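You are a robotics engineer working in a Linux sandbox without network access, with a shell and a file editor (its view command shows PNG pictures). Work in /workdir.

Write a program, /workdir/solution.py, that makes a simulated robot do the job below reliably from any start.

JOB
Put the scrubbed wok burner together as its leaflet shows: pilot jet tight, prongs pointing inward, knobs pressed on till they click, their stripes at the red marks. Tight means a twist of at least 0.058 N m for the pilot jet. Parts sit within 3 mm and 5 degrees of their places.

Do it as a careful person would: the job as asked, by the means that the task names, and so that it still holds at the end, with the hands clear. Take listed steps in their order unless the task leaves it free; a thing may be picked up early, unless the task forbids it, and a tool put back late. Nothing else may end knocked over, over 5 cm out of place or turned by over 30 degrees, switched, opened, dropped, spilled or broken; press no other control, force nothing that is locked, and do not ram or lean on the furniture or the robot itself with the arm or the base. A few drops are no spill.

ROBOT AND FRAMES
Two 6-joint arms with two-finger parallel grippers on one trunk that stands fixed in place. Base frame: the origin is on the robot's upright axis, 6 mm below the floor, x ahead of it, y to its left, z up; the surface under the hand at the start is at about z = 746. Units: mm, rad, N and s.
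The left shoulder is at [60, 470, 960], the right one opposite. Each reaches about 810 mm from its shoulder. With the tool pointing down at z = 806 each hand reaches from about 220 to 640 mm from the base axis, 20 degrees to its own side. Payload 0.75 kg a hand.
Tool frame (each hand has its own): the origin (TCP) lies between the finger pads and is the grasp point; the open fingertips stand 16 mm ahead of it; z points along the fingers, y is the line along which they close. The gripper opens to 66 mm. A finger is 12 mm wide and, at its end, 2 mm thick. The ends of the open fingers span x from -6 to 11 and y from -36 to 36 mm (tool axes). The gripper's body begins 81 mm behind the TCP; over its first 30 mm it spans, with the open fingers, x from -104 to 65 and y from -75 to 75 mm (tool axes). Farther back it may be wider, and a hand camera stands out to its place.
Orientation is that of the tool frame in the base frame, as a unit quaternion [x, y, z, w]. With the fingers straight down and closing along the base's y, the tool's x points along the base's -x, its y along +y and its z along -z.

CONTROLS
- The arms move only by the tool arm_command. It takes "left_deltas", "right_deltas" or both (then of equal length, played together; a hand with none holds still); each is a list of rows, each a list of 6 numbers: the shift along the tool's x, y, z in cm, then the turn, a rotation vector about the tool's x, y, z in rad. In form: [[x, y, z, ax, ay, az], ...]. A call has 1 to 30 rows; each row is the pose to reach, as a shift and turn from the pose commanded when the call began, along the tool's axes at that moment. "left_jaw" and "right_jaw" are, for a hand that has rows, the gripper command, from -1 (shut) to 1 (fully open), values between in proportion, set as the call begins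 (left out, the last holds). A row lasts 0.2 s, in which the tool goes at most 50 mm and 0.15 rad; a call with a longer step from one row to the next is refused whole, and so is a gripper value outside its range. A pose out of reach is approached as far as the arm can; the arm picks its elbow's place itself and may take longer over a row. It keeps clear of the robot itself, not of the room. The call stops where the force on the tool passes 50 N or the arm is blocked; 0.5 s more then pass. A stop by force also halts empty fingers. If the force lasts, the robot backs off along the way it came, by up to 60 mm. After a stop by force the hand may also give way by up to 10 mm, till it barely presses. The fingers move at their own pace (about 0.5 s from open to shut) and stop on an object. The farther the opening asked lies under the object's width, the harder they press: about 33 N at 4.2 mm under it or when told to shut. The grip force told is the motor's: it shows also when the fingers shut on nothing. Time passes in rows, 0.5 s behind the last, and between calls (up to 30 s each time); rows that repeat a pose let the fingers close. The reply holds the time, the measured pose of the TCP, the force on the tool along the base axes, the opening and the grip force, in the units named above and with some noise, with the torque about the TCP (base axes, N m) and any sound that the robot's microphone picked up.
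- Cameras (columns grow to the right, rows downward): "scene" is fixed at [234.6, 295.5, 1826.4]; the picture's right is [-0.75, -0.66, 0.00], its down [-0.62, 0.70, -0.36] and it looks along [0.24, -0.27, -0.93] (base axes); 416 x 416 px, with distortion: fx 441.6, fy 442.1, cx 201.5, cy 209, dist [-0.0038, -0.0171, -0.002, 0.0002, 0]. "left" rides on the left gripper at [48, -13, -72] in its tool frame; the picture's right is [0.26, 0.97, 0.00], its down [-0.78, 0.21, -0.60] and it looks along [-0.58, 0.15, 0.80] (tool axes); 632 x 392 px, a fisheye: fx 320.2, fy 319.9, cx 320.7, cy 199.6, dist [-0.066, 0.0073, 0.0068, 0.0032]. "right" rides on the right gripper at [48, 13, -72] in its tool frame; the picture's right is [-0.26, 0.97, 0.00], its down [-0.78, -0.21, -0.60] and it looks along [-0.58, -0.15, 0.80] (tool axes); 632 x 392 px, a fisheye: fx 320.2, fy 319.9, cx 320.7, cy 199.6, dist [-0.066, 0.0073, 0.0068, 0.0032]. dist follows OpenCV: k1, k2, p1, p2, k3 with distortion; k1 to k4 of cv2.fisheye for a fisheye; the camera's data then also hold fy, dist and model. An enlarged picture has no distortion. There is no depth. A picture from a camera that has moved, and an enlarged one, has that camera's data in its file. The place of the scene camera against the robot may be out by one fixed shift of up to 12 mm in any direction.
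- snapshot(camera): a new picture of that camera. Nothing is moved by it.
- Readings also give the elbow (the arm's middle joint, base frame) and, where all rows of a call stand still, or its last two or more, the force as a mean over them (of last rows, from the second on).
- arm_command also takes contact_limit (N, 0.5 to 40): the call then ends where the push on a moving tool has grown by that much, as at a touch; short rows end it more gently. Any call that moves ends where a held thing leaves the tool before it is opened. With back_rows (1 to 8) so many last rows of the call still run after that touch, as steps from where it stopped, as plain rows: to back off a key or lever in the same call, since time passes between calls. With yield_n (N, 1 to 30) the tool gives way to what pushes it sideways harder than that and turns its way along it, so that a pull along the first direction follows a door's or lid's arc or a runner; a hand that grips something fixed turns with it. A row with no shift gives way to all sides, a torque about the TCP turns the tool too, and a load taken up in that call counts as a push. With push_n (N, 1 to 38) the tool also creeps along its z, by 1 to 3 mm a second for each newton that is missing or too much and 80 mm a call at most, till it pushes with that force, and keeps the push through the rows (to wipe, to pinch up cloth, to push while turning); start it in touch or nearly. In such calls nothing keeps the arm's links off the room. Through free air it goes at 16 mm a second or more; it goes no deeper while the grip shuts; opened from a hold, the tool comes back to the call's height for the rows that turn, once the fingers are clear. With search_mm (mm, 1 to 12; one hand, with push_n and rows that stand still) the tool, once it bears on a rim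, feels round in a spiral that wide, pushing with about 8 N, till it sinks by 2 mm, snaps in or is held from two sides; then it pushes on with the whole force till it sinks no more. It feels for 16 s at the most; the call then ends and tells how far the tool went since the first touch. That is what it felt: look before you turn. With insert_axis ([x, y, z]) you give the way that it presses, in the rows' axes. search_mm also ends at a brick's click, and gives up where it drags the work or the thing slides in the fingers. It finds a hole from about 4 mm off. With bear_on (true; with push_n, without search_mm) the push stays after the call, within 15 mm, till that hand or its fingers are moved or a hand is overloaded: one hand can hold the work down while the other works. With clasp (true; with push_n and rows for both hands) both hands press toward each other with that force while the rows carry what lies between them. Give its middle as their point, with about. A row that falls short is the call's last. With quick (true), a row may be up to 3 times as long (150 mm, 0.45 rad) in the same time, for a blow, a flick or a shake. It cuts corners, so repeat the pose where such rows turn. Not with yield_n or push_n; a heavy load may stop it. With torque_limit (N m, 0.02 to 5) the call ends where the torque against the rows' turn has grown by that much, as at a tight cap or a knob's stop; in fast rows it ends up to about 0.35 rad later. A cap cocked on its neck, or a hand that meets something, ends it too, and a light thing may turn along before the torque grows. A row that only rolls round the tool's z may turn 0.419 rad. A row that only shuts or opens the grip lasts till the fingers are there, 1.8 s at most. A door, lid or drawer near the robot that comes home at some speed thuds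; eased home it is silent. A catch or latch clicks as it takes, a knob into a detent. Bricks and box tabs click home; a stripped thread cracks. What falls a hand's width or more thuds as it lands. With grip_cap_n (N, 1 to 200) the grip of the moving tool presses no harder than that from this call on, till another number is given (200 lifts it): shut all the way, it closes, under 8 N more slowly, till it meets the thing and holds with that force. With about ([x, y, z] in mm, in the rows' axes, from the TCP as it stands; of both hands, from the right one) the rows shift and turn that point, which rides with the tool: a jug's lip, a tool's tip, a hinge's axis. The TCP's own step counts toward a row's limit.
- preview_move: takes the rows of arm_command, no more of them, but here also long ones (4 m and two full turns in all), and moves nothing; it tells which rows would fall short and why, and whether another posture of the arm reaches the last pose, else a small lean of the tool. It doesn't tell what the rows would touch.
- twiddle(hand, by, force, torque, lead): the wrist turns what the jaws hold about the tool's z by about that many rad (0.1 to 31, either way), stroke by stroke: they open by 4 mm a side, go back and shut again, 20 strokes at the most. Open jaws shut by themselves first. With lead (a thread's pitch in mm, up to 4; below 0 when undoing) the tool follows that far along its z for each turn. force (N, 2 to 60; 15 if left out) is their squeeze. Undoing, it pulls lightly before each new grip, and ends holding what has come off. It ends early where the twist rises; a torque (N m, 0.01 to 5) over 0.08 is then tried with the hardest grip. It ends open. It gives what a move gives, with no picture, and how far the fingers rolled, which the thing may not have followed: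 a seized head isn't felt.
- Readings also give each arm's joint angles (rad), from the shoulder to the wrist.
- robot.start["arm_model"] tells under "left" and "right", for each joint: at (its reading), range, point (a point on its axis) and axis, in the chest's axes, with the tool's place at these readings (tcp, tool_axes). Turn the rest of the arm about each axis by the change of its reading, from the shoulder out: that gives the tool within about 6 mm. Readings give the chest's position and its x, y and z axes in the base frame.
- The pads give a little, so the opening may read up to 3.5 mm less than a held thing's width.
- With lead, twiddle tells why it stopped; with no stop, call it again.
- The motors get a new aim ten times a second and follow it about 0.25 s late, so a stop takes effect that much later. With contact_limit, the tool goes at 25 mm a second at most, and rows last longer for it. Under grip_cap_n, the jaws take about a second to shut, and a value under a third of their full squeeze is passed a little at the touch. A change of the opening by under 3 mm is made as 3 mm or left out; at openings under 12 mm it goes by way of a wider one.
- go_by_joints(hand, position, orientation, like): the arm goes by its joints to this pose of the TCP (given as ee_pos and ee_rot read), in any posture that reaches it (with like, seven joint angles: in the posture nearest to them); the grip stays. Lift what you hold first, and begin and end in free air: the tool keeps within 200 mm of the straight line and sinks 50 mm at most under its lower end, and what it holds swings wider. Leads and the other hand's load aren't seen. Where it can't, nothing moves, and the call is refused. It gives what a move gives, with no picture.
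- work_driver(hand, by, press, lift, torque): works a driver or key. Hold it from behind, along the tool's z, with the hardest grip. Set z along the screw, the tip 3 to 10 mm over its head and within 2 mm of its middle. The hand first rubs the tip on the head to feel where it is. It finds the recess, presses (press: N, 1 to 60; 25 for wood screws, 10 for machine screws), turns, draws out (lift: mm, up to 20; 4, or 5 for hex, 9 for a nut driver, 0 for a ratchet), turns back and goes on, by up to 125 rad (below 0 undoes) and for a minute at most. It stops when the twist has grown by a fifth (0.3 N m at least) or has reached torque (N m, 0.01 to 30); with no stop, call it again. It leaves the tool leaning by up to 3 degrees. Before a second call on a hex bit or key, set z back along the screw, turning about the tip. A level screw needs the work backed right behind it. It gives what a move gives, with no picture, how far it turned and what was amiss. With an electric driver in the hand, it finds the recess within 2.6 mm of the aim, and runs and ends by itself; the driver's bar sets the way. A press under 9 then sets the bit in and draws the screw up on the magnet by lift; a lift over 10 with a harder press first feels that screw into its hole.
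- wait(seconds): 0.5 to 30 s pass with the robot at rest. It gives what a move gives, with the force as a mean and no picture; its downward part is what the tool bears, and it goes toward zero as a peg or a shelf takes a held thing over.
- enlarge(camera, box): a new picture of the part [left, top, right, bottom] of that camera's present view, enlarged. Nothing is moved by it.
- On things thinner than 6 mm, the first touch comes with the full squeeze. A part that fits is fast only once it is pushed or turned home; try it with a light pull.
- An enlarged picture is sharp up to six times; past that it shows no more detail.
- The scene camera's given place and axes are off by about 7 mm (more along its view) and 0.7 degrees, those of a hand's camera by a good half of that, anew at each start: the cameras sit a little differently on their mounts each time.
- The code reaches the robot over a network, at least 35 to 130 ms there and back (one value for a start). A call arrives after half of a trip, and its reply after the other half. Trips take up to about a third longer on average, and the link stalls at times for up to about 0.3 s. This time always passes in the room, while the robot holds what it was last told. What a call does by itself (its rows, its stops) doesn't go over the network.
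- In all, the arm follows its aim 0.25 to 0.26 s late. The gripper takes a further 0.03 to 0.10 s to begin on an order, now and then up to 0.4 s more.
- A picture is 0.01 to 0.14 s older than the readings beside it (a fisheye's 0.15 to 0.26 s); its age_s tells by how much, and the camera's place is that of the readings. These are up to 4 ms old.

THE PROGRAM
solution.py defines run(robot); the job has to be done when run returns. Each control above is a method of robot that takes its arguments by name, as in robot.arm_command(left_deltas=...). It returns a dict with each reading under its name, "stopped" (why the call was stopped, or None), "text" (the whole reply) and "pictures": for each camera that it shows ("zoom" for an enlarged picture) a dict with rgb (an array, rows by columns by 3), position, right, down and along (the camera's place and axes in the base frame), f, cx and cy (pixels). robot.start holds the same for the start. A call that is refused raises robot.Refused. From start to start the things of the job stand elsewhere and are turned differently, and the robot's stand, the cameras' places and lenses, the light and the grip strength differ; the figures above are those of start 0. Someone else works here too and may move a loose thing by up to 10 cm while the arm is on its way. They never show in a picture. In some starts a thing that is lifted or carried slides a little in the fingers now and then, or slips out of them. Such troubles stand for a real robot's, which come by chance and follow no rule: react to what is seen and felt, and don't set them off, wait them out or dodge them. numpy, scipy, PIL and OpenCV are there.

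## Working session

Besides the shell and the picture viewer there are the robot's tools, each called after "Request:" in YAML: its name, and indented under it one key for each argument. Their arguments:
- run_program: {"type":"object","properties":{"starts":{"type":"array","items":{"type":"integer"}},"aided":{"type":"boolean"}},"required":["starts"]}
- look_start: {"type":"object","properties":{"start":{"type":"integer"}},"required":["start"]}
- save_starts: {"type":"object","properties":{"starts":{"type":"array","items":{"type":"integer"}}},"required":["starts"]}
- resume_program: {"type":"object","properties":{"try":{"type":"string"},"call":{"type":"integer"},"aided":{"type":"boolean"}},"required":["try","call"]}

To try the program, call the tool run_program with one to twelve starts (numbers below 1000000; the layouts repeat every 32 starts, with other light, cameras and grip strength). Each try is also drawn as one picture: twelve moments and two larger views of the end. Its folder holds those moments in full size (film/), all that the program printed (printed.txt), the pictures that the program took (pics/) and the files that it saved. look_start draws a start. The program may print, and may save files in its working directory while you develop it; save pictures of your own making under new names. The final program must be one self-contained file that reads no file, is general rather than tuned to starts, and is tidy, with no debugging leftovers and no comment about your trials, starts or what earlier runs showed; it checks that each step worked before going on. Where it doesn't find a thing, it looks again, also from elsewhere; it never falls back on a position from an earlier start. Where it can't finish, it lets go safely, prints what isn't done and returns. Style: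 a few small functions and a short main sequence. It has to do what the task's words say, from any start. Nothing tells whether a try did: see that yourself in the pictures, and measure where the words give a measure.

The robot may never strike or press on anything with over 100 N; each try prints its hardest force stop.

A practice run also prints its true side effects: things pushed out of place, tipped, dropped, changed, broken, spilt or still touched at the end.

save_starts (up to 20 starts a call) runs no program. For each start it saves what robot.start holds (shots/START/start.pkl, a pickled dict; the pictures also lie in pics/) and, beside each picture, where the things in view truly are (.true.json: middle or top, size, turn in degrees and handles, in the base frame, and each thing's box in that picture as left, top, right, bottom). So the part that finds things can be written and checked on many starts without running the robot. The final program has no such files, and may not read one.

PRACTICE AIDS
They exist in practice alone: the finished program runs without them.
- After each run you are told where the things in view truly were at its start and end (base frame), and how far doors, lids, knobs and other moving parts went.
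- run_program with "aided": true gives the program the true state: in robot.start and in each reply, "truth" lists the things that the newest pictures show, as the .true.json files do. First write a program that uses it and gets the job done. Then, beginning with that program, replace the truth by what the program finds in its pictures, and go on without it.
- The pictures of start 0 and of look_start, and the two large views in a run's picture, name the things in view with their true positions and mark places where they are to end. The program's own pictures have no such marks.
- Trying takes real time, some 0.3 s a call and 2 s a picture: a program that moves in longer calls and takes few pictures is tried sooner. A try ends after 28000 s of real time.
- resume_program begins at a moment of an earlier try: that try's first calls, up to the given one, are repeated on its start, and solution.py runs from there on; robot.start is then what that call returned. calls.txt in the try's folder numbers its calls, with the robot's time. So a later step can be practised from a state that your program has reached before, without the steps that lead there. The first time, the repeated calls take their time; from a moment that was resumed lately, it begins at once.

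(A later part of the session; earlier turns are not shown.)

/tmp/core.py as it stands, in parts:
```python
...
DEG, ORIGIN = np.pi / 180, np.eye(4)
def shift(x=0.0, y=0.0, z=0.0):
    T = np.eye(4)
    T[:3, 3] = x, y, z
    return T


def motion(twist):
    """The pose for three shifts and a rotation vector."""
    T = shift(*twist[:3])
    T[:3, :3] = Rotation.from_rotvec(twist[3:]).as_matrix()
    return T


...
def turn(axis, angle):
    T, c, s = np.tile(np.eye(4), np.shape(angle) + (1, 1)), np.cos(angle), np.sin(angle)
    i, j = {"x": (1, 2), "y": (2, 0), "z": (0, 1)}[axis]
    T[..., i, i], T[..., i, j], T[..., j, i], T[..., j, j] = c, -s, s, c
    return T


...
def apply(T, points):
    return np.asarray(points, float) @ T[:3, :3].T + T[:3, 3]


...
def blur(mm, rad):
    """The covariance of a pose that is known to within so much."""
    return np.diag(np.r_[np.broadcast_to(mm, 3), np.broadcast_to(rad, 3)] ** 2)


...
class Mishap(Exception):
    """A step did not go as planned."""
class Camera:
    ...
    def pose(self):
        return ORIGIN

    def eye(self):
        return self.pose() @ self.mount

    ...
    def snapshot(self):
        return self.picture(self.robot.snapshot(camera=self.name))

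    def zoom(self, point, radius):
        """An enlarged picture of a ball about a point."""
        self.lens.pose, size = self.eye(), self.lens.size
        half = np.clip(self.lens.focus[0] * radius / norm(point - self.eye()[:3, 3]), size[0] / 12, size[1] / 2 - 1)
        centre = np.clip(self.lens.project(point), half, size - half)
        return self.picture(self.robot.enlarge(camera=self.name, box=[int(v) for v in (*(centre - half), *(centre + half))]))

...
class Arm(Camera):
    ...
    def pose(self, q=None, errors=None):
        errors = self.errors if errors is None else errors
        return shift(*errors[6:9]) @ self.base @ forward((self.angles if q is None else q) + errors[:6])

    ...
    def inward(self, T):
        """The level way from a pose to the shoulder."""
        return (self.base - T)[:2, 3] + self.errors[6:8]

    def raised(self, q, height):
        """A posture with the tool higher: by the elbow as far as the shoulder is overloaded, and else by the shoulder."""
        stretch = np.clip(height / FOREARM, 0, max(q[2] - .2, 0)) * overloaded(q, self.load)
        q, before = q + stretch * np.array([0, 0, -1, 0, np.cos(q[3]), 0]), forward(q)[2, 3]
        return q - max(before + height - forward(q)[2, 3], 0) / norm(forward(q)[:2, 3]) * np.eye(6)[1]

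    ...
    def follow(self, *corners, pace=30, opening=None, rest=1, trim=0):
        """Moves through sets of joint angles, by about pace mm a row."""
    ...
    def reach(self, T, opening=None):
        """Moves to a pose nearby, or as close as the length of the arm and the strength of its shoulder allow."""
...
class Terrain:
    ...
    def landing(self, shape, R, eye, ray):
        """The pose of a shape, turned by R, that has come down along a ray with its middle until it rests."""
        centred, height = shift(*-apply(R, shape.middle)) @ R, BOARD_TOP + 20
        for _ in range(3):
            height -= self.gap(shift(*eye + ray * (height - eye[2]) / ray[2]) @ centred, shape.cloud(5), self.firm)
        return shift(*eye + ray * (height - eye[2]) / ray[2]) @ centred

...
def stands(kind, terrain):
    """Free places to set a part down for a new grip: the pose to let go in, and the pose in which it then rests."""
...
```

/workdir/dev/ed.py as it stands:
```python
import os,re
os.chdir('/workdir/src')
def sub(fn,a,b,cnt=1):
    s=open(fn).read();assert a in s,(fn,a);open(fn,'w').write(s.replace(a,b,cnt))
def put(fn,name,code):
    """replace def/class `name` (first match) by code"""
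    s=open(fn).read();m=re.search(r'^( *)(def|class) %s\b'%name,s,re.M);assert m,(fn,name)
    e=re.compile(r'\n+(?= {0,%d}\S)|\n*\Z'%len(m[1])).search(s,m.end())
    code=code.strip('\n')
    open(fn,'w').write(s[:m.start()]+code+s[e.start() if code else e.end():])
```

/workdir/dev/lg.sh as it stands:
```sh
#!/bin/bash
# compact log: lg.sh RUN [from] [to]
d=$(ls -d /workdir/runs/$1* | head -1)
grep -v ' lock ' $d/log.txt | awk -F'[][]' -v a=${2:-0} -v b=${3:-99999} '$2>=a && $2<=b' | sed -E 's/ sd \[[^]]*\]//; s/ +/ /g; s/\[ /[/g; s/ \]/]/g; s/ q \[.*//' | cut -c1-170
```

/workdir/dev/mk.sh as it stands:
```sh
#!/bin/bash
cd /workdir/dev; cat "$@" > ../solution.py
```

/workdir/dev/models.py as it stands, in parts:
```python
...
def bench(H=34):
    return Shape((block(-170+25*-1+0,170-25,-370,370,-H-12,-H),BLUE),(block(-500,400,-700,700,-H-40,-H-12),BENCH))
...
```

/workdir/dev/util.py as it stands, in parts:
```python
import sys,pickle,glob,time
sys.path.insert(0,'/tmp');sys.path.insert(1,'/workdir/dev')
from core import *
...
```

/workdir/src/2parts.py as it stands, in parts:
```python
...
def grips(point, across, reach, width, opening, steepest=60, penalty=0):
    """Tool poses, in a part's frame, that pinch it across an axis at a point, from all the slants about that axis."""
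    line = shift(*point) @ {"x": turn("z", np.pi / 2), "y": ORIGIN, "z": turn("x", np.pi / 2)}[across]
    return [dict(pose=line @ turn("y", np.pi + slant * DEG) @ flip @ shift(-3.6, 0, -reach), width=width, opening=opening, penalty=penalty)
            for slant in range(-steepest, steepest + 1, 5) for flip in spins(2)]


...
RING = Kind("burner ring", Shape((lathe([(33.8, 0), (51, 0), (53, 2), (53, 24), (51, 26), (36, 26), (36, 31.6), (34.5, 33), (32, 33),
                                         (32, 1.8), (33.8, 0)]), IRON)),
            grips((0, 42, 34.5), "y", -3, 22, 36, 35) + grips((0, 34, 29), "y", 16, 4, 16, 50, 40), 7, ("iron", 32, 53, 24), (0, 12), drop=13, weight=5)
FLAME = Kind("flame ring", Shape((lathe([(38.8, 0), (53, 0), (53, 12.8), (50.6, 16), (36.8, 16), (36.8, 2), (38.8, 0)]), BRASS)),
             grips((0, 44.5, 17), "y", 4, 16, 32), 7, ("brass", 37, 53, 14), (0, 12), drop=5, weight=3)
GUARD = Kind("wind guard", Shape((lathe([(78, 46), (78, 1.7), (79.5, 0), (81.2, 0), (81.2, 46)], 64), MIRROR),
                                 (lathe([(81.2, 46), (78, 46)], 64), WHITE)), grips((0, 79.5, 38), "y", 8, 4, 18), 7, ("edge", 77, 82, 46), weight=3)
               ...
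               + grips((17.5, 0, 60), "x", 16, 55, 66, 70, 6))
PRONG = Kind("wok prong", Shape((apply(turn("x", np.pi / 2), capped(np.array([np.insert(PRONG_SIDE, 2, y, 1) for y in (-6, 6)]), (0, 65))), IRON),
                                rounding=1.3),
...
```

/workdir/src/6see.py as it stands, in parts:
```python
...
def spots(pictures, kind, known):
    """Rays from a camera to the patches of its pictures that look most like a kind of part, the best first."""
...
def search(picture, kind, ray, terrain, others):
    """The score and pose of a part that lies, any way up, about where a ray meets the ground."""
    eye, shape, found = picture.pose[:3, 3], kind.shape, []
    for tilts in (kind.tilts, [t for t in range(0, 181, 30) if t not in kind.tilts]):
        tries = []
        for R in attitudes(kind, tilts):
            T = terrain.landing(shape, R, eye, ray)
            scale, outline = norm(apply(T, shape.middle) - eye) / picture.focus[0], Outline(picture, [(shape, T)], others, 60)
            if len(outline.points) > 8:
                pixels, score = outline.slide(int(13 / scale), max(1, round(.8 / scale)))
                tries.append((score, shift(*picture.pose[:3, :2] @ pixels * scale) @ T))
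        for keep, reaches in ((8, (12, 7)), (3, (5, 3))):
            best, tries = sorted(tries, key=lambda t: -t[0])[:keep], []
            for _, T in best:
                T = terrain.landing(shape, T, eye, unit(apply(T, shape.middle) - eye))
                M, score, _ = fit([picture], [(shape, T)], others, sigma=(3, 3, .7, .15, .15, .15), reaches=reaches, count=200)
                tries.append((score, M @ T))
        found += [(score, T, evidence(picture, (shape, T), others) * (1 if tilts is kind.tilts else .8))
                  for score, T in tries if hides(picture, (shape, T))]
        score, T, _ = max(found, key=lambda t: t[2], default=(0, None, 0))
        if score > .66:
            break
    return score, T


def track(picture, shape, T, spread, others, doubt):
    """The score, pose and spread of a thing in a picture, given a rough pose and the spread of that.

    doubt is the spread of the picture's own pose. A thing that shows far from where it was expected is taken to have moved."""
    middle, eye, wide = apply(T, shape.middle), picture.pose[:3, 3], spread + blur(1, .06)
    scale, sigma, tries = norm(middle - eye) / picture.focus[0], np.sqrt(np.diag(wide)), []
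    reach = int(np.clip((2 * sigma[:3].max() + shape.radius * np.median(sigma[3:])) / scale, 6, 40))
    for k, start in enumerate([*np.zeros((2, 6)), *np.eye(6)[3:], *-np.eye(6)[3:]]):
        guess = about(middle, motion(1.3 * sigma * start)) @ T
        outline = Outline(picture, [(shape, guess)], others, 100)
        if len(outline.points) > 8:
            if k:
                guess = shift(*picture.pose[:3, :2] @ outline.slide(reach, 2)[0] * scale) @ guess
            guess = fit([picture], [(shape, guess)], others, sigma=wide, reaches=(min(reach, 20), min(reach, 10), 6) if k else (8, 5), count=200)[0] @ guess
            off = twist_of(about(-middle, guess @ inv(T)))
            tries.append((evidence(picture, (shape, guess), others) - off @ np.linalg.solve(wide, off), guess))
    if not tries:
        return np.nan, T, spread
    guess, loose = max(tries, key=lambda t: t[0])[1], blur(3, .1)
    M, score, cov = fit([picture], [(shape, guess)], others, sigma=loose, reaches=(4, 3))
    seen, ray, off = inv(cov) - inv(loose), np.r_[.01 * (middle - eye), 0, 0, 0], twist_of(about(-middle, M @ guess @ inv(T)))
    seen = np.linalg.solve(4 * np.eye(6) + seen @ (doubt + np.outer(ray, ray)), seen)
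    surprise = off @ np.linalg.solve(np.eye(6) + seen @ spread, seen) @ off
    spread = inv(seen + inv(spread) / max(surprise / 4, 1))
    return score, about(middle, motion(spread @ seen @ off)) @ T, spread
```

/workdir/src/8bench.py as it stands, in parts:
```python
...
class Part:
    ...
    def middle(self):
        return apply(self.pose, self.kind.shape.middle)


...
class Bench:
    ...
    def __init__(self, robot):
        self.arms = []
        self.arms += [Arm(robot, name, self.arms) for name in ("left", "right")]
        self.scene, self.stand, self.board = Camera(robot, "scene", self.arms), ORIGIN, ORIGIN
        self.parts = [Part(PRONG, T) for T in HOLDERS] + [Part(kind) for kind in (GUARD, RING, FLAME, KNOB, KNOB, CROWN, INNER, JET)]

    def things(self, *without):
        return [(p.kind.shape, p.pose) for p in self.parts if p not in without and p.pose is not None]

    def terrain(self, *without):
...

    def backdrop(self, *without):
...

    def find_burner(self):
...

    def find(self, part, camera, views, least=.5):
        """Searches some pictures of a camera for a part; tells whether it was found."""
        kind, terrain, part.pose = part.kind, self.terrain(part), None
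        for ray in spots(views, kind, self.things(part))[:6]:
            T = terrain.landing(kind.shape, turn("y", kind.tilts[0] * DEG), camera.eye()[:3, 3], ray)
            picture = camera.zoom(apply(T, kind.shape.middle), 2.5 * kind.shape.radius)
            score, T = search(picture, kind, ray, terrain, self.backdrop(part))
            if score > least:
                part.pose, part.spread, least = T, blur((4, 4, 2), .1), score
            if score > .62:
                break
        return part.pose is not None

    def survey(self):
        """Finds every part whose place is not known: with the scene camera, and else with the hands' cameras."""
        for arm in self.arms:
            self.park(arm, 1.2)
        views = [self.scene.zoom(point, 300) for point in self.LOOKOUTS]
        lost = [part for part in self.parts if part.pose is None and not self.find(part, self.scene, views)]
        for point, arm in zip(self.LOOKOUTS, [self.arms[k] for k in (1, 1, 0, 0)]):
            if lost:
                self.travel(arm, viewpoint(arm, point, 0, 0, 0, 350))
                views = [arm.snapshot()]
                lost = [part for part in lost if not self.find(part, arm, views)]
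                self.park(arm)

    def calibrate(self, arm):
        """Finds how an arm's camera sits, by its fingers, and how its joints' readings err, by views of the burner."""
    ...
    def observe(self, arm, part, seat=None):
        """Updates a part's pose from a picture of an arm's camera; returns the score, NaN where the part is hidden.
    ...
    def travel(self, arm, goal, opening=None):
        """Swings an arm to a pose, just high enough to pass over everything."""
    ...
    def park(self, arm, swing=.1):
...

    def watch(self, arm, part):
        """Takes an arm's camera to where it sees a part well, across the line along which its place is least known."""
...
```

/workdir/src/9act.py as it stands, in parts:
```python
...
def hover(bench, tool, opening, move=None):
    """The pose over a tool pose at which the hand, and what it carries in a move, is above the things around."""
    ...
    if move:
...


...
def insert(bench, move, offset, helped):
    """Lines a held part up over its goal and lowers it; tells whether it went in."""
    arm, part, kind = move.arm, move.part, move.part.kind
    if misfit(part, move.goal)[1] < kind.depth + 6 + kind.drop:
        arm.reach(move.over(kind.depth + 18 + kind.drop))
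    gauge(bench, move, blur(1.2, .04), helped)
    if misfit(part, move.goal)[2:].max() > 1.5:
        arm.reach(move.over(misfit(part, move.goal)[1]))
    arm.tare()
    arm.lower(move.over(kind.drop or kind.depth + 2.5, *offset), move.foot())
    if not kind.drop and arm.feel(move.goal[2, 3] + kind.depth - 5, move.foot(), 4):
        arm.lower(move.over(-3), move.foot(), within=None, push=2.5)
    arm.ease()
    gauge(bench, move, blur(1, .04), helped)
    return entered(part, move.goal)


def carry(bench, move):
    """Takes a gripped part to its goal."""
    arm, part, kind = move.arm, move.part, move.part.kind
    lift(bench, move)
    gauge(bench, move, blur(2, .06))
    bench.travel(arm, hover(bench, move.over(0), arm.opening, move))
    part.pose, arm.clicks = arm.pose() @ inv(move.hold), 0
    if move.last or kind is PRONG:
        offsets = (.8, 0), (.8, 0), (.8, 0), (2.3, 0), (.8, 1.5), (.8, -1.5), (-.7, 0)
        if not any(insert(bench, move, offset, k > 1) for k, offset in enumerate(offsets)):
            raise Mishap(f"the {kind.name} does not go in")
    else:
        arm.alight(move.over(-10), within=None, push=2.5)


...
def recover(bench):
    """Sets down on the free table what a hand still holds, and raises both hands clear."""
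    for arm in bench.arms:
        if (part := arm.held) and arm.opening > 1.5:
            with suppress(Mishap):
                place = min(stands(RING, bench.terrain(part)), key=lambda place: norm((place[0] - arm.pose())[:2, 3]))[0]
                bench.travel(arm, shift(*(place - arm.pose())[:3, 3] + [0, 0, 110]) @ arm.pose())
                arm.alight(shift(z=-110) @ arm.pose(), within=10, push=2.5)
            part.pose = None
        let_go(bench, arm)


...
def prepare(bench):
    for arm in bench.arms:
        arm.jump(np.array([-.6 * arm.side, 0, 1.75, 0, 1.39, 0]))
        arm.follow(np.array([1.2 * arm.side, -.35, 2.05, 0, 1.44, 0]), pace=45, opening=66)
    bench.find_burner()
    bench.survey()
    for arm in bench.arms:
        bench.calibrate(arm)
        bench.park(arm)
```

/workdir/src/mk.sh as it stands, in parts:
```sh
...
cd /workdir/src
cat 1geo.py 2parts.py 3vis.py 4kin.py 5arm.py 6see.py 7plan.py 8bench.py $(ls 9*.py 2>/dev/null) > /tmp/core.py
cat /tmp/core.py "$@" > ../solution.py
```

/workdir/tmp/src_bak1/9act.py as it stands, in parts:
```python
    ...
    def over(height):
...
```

```bash
cd /workdir && cat > /tmp/e.py <<'E'
import sys;sys.path.insert(0,'/workdir/dev')
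from ed import *
sub('2parts.py','''grips((0, 42, 34.5), "y", -3, 22, 36, 35) + grips''','''grips((0, 42, 33.5), "y", -3, 22, 36, 25) + grips''')
sub('6see.py','motion(1.3 * sigma * start)','motion(1.3 * wide @ (start / sigma))')
put('9act.py','gauge','''
def gauge(bench, move, slide, helped=False):
    """Measures how a part sits in the hand, where it may have slid by so many mm; the other hand's camera helps if need be."""
    arm, part = move.arm, move.part
    if arm.opening < .5:
        raise Mishap(f"the {part.kind.name} has slipped out")
    for slide in (slide, 6):
        part.pose, lever = arm.pose() @ inv(move.hold), np.eye(6)
        lever[:3, 3:] = np.cross(part.middle() - apply(arm.pose(), arm.PAD), np.eye(3))
        part.spread = lever @ blur(slide, slide / 25) @ lever.T
        if (score := bench.observe(arm, part)) > .5:
            break
    if helped or not score > .45:
        bench.watch(move.other, part)
        score = np.fmax(score, bench.observe(move.other, part))
    if not score > .35:
        raise Mishap(f"the {part.kind.name} has slipped")
    move.hold = inv(part.pose) @ arm.pose()
''')
sub('9act.py','blur(1.2, .04), helped','1.2, helped')
sub('9act.py','blur(1, .04), helped','1.2, helped')
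sub('9act.py','''    gauge(bench, move, blur(2, .06))
    bench.travel(arm, hover(bench, move.over(0), arm.opening, move))
''','''    gauge(bench, move, 2)
    bench.travel(arm, shift(z=20) @ hover(bench, move.over(0), arm.opening, move))
    gauge(bench, move, 1.5)
    arm.reach(hover(bench, move.over(0), arm.opening, move))
''')
sub('6see.py','"""The score and pose of a part that lies','"""The score, pose and evidence of a part that lies')
sub('6see.py','[t for t in range(0, 181, 30) if t not in kind.tilts]','[t for t in range(0, 181 if kind.weight < 3 else 31, 30) if t not in kind.tilts]')
sub('6see.py','''        score, T, _ = max(found, key=lambda t: t[2], default=(0, None, 0))
        if score > .66:
            break
    return score, T
''','''        best = max(found, key=lambda t: t[2], default=(0, None, 0))
        if best[0] > .66:
            break
    return best
''')
put('8bench.py','find','''
    def find(self, part, camera, views, least=.5):
        """Searches some pictures of a camera for a part; tells whether it was found."""
        kind, terrain, part.pose, best = part.kind, self.terrain(part), None, 0
        for rank, ray in enumerate(spots(views, kind, self.things(part))[:6]):
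            T = terrain.landing(kind.shape, turn("y", kind.tilts[0] * DEG), camera.eye()[:3, 3], ray)
            picture = camera.zoom(apply(T, kind.shape.middle), 2.5 * kind.shape.radius)
            score, T, length = search(picture, kind, ray, terrain, self.backdrop(part))
            if score > least and length * .85 ** rank > best:
                part.pose, part.spread, best = T, blur((4, 4, 2), .1), length * .85 ** rank
                if score > .62:
                    break
        return part.pose is not None
''')
sub('8bench.py','(GUARD, RING, FLAME,','(GUARD, FLAME, RING,')
put('9act.py','locate','''
def inspect(bench, part, seat):
    """Takes a close look with the nearer hand at where a part is thought to be, and around there; tells whether it is found."""
    arm = min(bench.arms, key=lambda arm: norm(arm.inward(part.pose)))
    for _ in range(2):
        bench.watch(arm, part)
        part.spread = part.spread + blur((2, 2, .5), .01)
        if bench.observe(arm, part, seat) > .45:
            return True
        if not bench.find(part, arm, [arm.snapshot()], .58):
            break
    part.pose = None
    return False


def locate(bench, part, seat):
    """Makes sure where a part is: where it was last seen, else anywhere on the table, else about its seat."""
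    for stage in range(5):
        if stage % 2:
            bench.survey(thorough=stage > 1)
        elif stage:
            part.pose, part.spread = seat, blur(5, .12)
        if part.pose is not None and inspect(bench, part, seat):
            return
    raise Mishap(f"the {part.kind.name} is not to be found")
''')
sub('8bench.py','def survey(self):','def survey(self, thorough=True):')
sub('8bench.py','            if lost:','            if lost and thorough:')
sub('9act.py','''                place = min(stands(RING''','''                arm.follow(arm.raised(arm.angles, 50), pace=10)
                place = min(stands(RING''')
sub('9act.py','''    bench.find_burner()
    bench.survey()
    for arm in bench.arms:
        bench.calibrate(arm)
        bench.park(arm)
''','''    bench.find_burner()
    bench.survey(thorough=False)
    for arm in bench.arms:
        bench.calibrate(arm)
        bench.park(arm)
    if any(part.pose is None for part in bench.parts):
        bench.survey(thorough=True)
''')
sub('8bench.py','thorough=True):','thorough):')
E
python /tmp/e.py; dev/lg.sh 035_start13 535 722 | grep -vE 'STEP|jaws|KEPT' | sed -E 's/ op .*//; s/ wok prong//; s/ F [-0-9./]+//' | cut -c1-120
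```

```text
[537] track 0.86 moved [0.6 0.4 -0.3 0.3 0. -0.2] at [-70.7 70.9 -0.4] t0.4 truth[-0.6 -0. 0.4] t0
[545] lower n=6 False [-0.5 -0.7 -3.6] [-0.5 0.2 0.1]
[547] carry right slant 44 up w 55
[549] SLID 0.69 [0.9 1.6 0. -0. -0. 0.2]
[549] track 0.83 moved [0.7 1.3 0.6 0.4 0.4 0.9] at [-62.9 79.1 59.6] t0.4 truth[-1.8 -0.1 0.2] t0
[554] SLID 0.80 [-1.1 -1. 0. 0. -0. -0.3]
[554] track 0.81 moved [-0.6 0.3 0. -0.5 -0. -0.1] at [71.4 -70.6 47.7] t0.8 truth[-0.8 0.4 0.3] t1
[561] lower n=6 False [1.1 0. -1.2] [-0.7 0.5 -0.1]
[564] feel n=3 False [74.4 -70.9 14.5]
[566] track 0.72 moved [-0.2 0.1 0.2 -0.1 -0.1 -0.] at [73.5 -71.3 14.3] t0.4 truth[-0.9 0.2 -0.2] t1
[566] insert n=13 False [2.1 14.3 0.4 0.3]
[568] track 0.66 moved [-1.8 -0. -0.3 -0.7 4.1 -0.2] at [70.7 -67.3 33.2] t4.3 truth[1.2 0. 0.2] t0
[572] lower n=2 False [-0.2 -0. 0.1] [-2.6 3.7 0.2]
[575] feel n=3 False [71.5 -71.2 14.3]
[577] track 0.70 moved [1. -0.2 0.3 -0.1 -2.8 0.3] at [74.5 -71.4 15.] t2.5 truth[-0.1 0.1 0.3] t2
[577] insert n=11 False [3.1 15. 2.5 0.6]
[579] track 0.74 moved [0.4 0.3 0.1 0. -0.7 0.2] at [80.4 -61.1 35.5] t0.7 truth[-0.7 -0.2 -0.4] t0
[582] track 0.75 moved [0.3 0.1 -0.2 -0.3 0.2 -0.2] at [80.4 -61.2 35.3] t0.4 truth[0.1 -0.3 -0.2] t0
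[589] lower n=6 False [0.6 0.8 0.2] [-1.7 2.9 0.2]
[594] feel n=5 False [73.6 -67.7 14.3]
[596] track 0.71 moved [-0.8 -0.9 -0. -1.7 1.4 0.] at [71.7 -70.2 13.8] t4.5 truth[-0.5 -0.4 0.1] t5
[597] track 0.73 moved [-0.2 -0.1 0.2 -0.1 0.1 -0.2] at [71.5 -70.4 14.1] t4.6 truth[-0.4 -0.3 -0.2] t5
[597] insert n=20 False [1. 14.1 4.6 0.4]
[599] track 0.72 moved [0.5 0.1 0.1 0. 0. 0.2] at [83.2 -55.2 36.6] t0.6 truth[-0.7 0.1 0.3] t1
[600] SLID 0.32 [0.6 3.8 0. 0. -0. -0.]
[600] SLID 0.33 [0.7 3.6 0. 0. -0. -0.]
[600] track 0.75 moved [0. -0.1 0.2 -0.2 0. -0.2] at [83.2 -55.4 36.8] t0.4 truth[0.3 0.2 0.1] t1
[605] lower n=3 False [1. -0.3 -0.7] [-3.1 5.1 0.4]
[609] feel n=4 True [72.4 -71.9 7.3]
[613] lower n=4 True [0.9 -0.1 4.4] [-2.3 4.7 0.]
[615] track 0.73 moved [-0.8 -0.3 -0. -0.7 0.5 0.2] at [71.6 -72.1 1.4] t5.9 truth[-0.3 0.2 0.4] t7
[616] track 0.72 moved [-0.2 -0.1 -0.2 -0.3 0.4 -0.2] at [71. -72.4 1.2] t6.4 truth[-0.1 0.2 0.6] t7
[616] insert n=19 True [1. 1.2 6.4 0.1]
[621] track 0.75 moved [-0.1 -0.8 -0.1 -0. 0.2 0.1] at [71.2 -72.2 -0.2] t0.2 truth[-0.5 0.5 0.1] t0
[621] seated n=0 True [0.7 -0. 0. 0.2]
[624] track 0.82 moved [-0.7 0. -0.3 0. -0. 0.1] at [-135.5 344.4 -45.3] t0.0 truth[0.5 0.8 0.3] t0
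[624] seated n=0 False [420.8 -45.3 0. 43.]
[624] pick left slant 40 down w 55
[627] track 0.91 moved [0.1 0.9 -1. -0.1 0.3 -0.1] at [-135.7 345.2 -46.2] t0.3 truth[0.5 -0.1 1.3] t0
[636] lower n=7 False [-0.2 0.3 -0.8] [-0. -0.3 0.]
[638] carry left slant 40 down w 55
[640] track 0.77 moved [-0.1 0.4 -0.5 -0.8 -0.4 2.7] at [-135.5 344.3 -20.4] t0.9 truth[0.8 -0.4 2.4] t0
[645] SLID 0.72 [0.2 1.2 -0. 0. 0. -0.6]
[645] track 0.63 moved [-0.8 0.7 -1.4 7.1 7.1 2.8] at [-77.5 -66. 52.5] t10.3 truth[0.1 -0.1 2.] t1
[660] lower n=13 False [0.1 0.5 -0.9] [0.1 0.3 0.2]
[662] feel n=2 False [-72.4 -72. 13.]
[664] track 0.78 moved [0.9 0.5 0.3 -2.7 -3.7 0.5] at [-69.5 -73.4 13.1] t4.8 truth[-0.7 0.6 1.8] t10
[664] insert n=20 False [2.7 13.1 4.8 0.2]
[666] track 0.72 moved [-0.5 -0.7 0.9 -3.5 -2.2 -0.5] at [-71.6 -72.9 35.] t4.0 truth[0.1 0.1 1.3] t5
[677] lower n=9 False [0.5 0.4 -2.8] [0.2 -0.4 -0.3]
[681] feel n=4 False [-69.6 -72.8 12.4]
[683] track 0.69 moved [0.1 0.2 -0. 0.1 -0.2 -0.5] at [-69.6 -72.3 12.3] t1.1 truth[-0.8 0.4 1.6] t1
[683] insert n=19 False [2. 12.3 1.1 0.7]
[685] track 0.64 moved [-0.2 0.7 -0.9 5. 4.5 0.] at [-77.5 -64.6 28.3] t7.6 truth[-0. 0.1 2.] t1
[688] SLID 0.61 [0.2 -1.9 0. 0. -0. 0.6]
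[688] track 0.76 moved [1. -1.1 0.8 -5.6 -4. -5.] at [-75.4 -65.7 29.] t0.8 truth[-0.2 -1.4 1.1] t1
[694] lower n=4 False [0.6 -0.1 -0.2] [-0.1 -0.3 0.]
[697] feel n=3 False [-68.8 -69.9 12.8]
[699] SLID 0.77 [-0.5 1.4 -0. 0. -0. -0.2]
[699] track 0.63 moved [-0.6 0.1 0.5 0.2 0.3 3.4] at [-68.3 -72.1 13.4] t0.5 truth[-0.5 -0.1 0.5] t0
[700] SLID 0.58 [0.6 -1.6 0. 0. -0. 0.2]
[700] track 0.49 moved [0.3 -0.4 -0.3 -0.3 0.2 -2.4] at [-69.6 -70.4 13.2] t0.2 truth[0.1 -1.6 0.8] t0
[700] insert n=17 False [2.1 13.2 0.2 1.1]
[702] SLID 0.76 [0.3 1.7 0. -0. -0. -0.5]
[702] track 0.66 moved [-0.4 0.4 -1. 4. 3.7 2.6] at [-75.6 -69.8 30.] t5.8 truth[0.5 0.6 2.1] t0
[703] SLID 0.61 [-0.4 -1.5 0. 0. -0. 0.5]
[703] track 0.78 moved [0.5 -0.4 1. -3.8 -3.6 -3.7] at [-73.4 -69.8 30.8] t0.6 truth[0.2 -1.1 1.1] t0
[707] lower n=3 False [0.2 0.7 -0.4] [0.3 0.6 -0.2]
[710] feel n=3 True [-72.6 -69.8 9.1]
[714] lower n=4 True [-0.4 0.9 2.2] [-0. 0.5 -0.5]
[716] SLID 0.76 [-0.5 1.5 -0. 0. -0. -0.3]
[716] track 0.63 moved [-0.3 0.3 0.2 -0.6 -0.8 3.2] at [-69.6 -73.4 -0.1] t0.8 truth[-0.4 -0.3 1.2] t1
[717] SLID 0.55 [0.5 -1.5 0. 0. -0. 0.4]
[717] track 0.63 moved [0.1 -0.2 -0.4 0.2 0.7 -2.2] at [-71.4 -71.1 -0.4] t0.5 truth[0.4 -2. 1.5] t0
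[717] insert n=17 True [0.3 -0.4 0.5 0.3]
[721] SLID 0.48 [0.5 1.5 -0. 0. -0. -0.4]
[721] SLID 0.47 [0.7 1.4 -0. 0. -0. -0.6]
[721] track 0.81 moved [-0.8 -0.3 -0.3 0.3 0.4 -0.4] at [-72.6 -71.4 -0.2] t0.5 truth[0.3 -0.9 0.3] t0
[721] seated n=0 True [1. -0. 0. 0.3]
```

```bash
cd /workdir && wc -l src/*.py && cat src/mk.sh
```

```text
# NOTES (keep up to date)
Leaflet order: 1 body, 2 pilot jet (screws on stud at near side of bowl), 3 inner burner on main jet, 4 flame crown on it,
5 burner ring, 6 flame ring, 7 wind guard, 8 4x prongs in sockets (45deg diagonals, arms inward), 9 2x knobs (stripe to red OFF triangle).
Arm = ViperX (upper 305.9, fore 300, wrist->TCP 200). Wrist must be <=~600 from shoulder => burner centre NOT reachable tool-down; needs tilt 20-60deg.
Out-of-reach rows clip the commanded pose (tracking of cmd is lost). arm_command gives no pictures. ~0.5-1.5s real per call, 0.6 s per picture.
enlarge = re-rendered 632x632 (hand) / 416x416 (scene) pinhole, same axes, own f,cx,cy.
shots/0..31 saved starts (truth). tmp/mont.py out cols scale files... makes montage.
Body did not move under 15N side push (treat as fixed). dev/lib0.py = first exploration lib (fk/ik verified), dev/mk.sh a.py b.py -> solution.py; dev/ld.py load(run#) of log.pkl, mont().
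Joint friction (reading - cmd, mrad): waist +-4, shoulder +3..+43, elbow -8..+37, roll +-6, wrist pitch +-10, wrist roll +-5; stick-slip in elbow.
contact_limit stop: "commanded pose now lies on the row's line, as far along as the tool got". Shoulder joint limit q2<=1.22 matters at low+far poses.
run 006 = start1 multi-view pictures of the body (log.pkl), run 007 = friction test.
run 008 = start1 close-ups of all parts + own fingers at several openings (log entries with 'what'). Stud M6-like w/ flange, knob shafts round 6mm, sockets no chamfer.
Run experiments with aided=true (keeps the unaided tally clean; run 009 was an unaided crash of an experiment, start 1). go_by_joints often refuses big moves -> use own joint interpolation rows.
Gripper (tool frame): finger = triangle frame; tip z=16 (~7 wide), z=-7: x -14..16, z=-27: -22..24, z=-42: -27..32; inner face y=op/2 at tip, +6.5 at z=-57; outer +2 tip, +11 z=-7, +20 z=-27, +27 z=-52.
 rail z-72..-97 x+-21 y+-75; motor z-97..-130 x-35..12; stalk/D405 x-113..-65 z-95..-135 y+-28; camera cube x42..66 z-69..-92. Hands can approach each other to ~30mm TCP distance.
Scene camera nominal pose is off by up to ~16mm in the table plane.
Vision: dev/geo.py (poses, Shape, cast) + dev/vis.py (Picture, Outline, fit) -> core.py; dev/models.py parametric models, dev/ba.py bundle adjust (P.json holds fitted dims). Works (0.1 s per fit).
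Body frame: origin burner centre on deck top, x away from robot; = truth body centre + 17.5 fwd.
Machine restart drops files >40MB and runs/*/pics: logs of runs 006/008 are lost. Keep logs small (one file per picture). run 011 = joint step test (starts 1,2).
  160 src/1geo.py
   99 src/2parts.py
  138 src/3vis.py
   49 src/4kin.py
  226 src/5arm.py
  113 src/6see.py
  160 src/7plan.py
  199 src/8bench.py
  282 src/9act.py
  108 src/dbg.py
    5 src/full.py
   23 src/x1.py
   11 src/x10.py
    4 src/x11.py
   27 src/x12.py
    4 src/x2.py
   32 src/x3.py
   11 src/x4.py
    9 src/x5.py
   22 src/x6.py
   10 src/x7.py
   26 src/x8.py
    6 src/x9.py
 1724 total
#!/bin/bash
cd /workdir/src
cat 1geo.py 2parts.py 3vis.py 4kin.py 5arm.py 6see.py 7plan.py 8bench.py $(ls 9*.py 2>/dev/null) > /tmp/core.py
cat /tmp/core.py "$@" > ../solution.py
```

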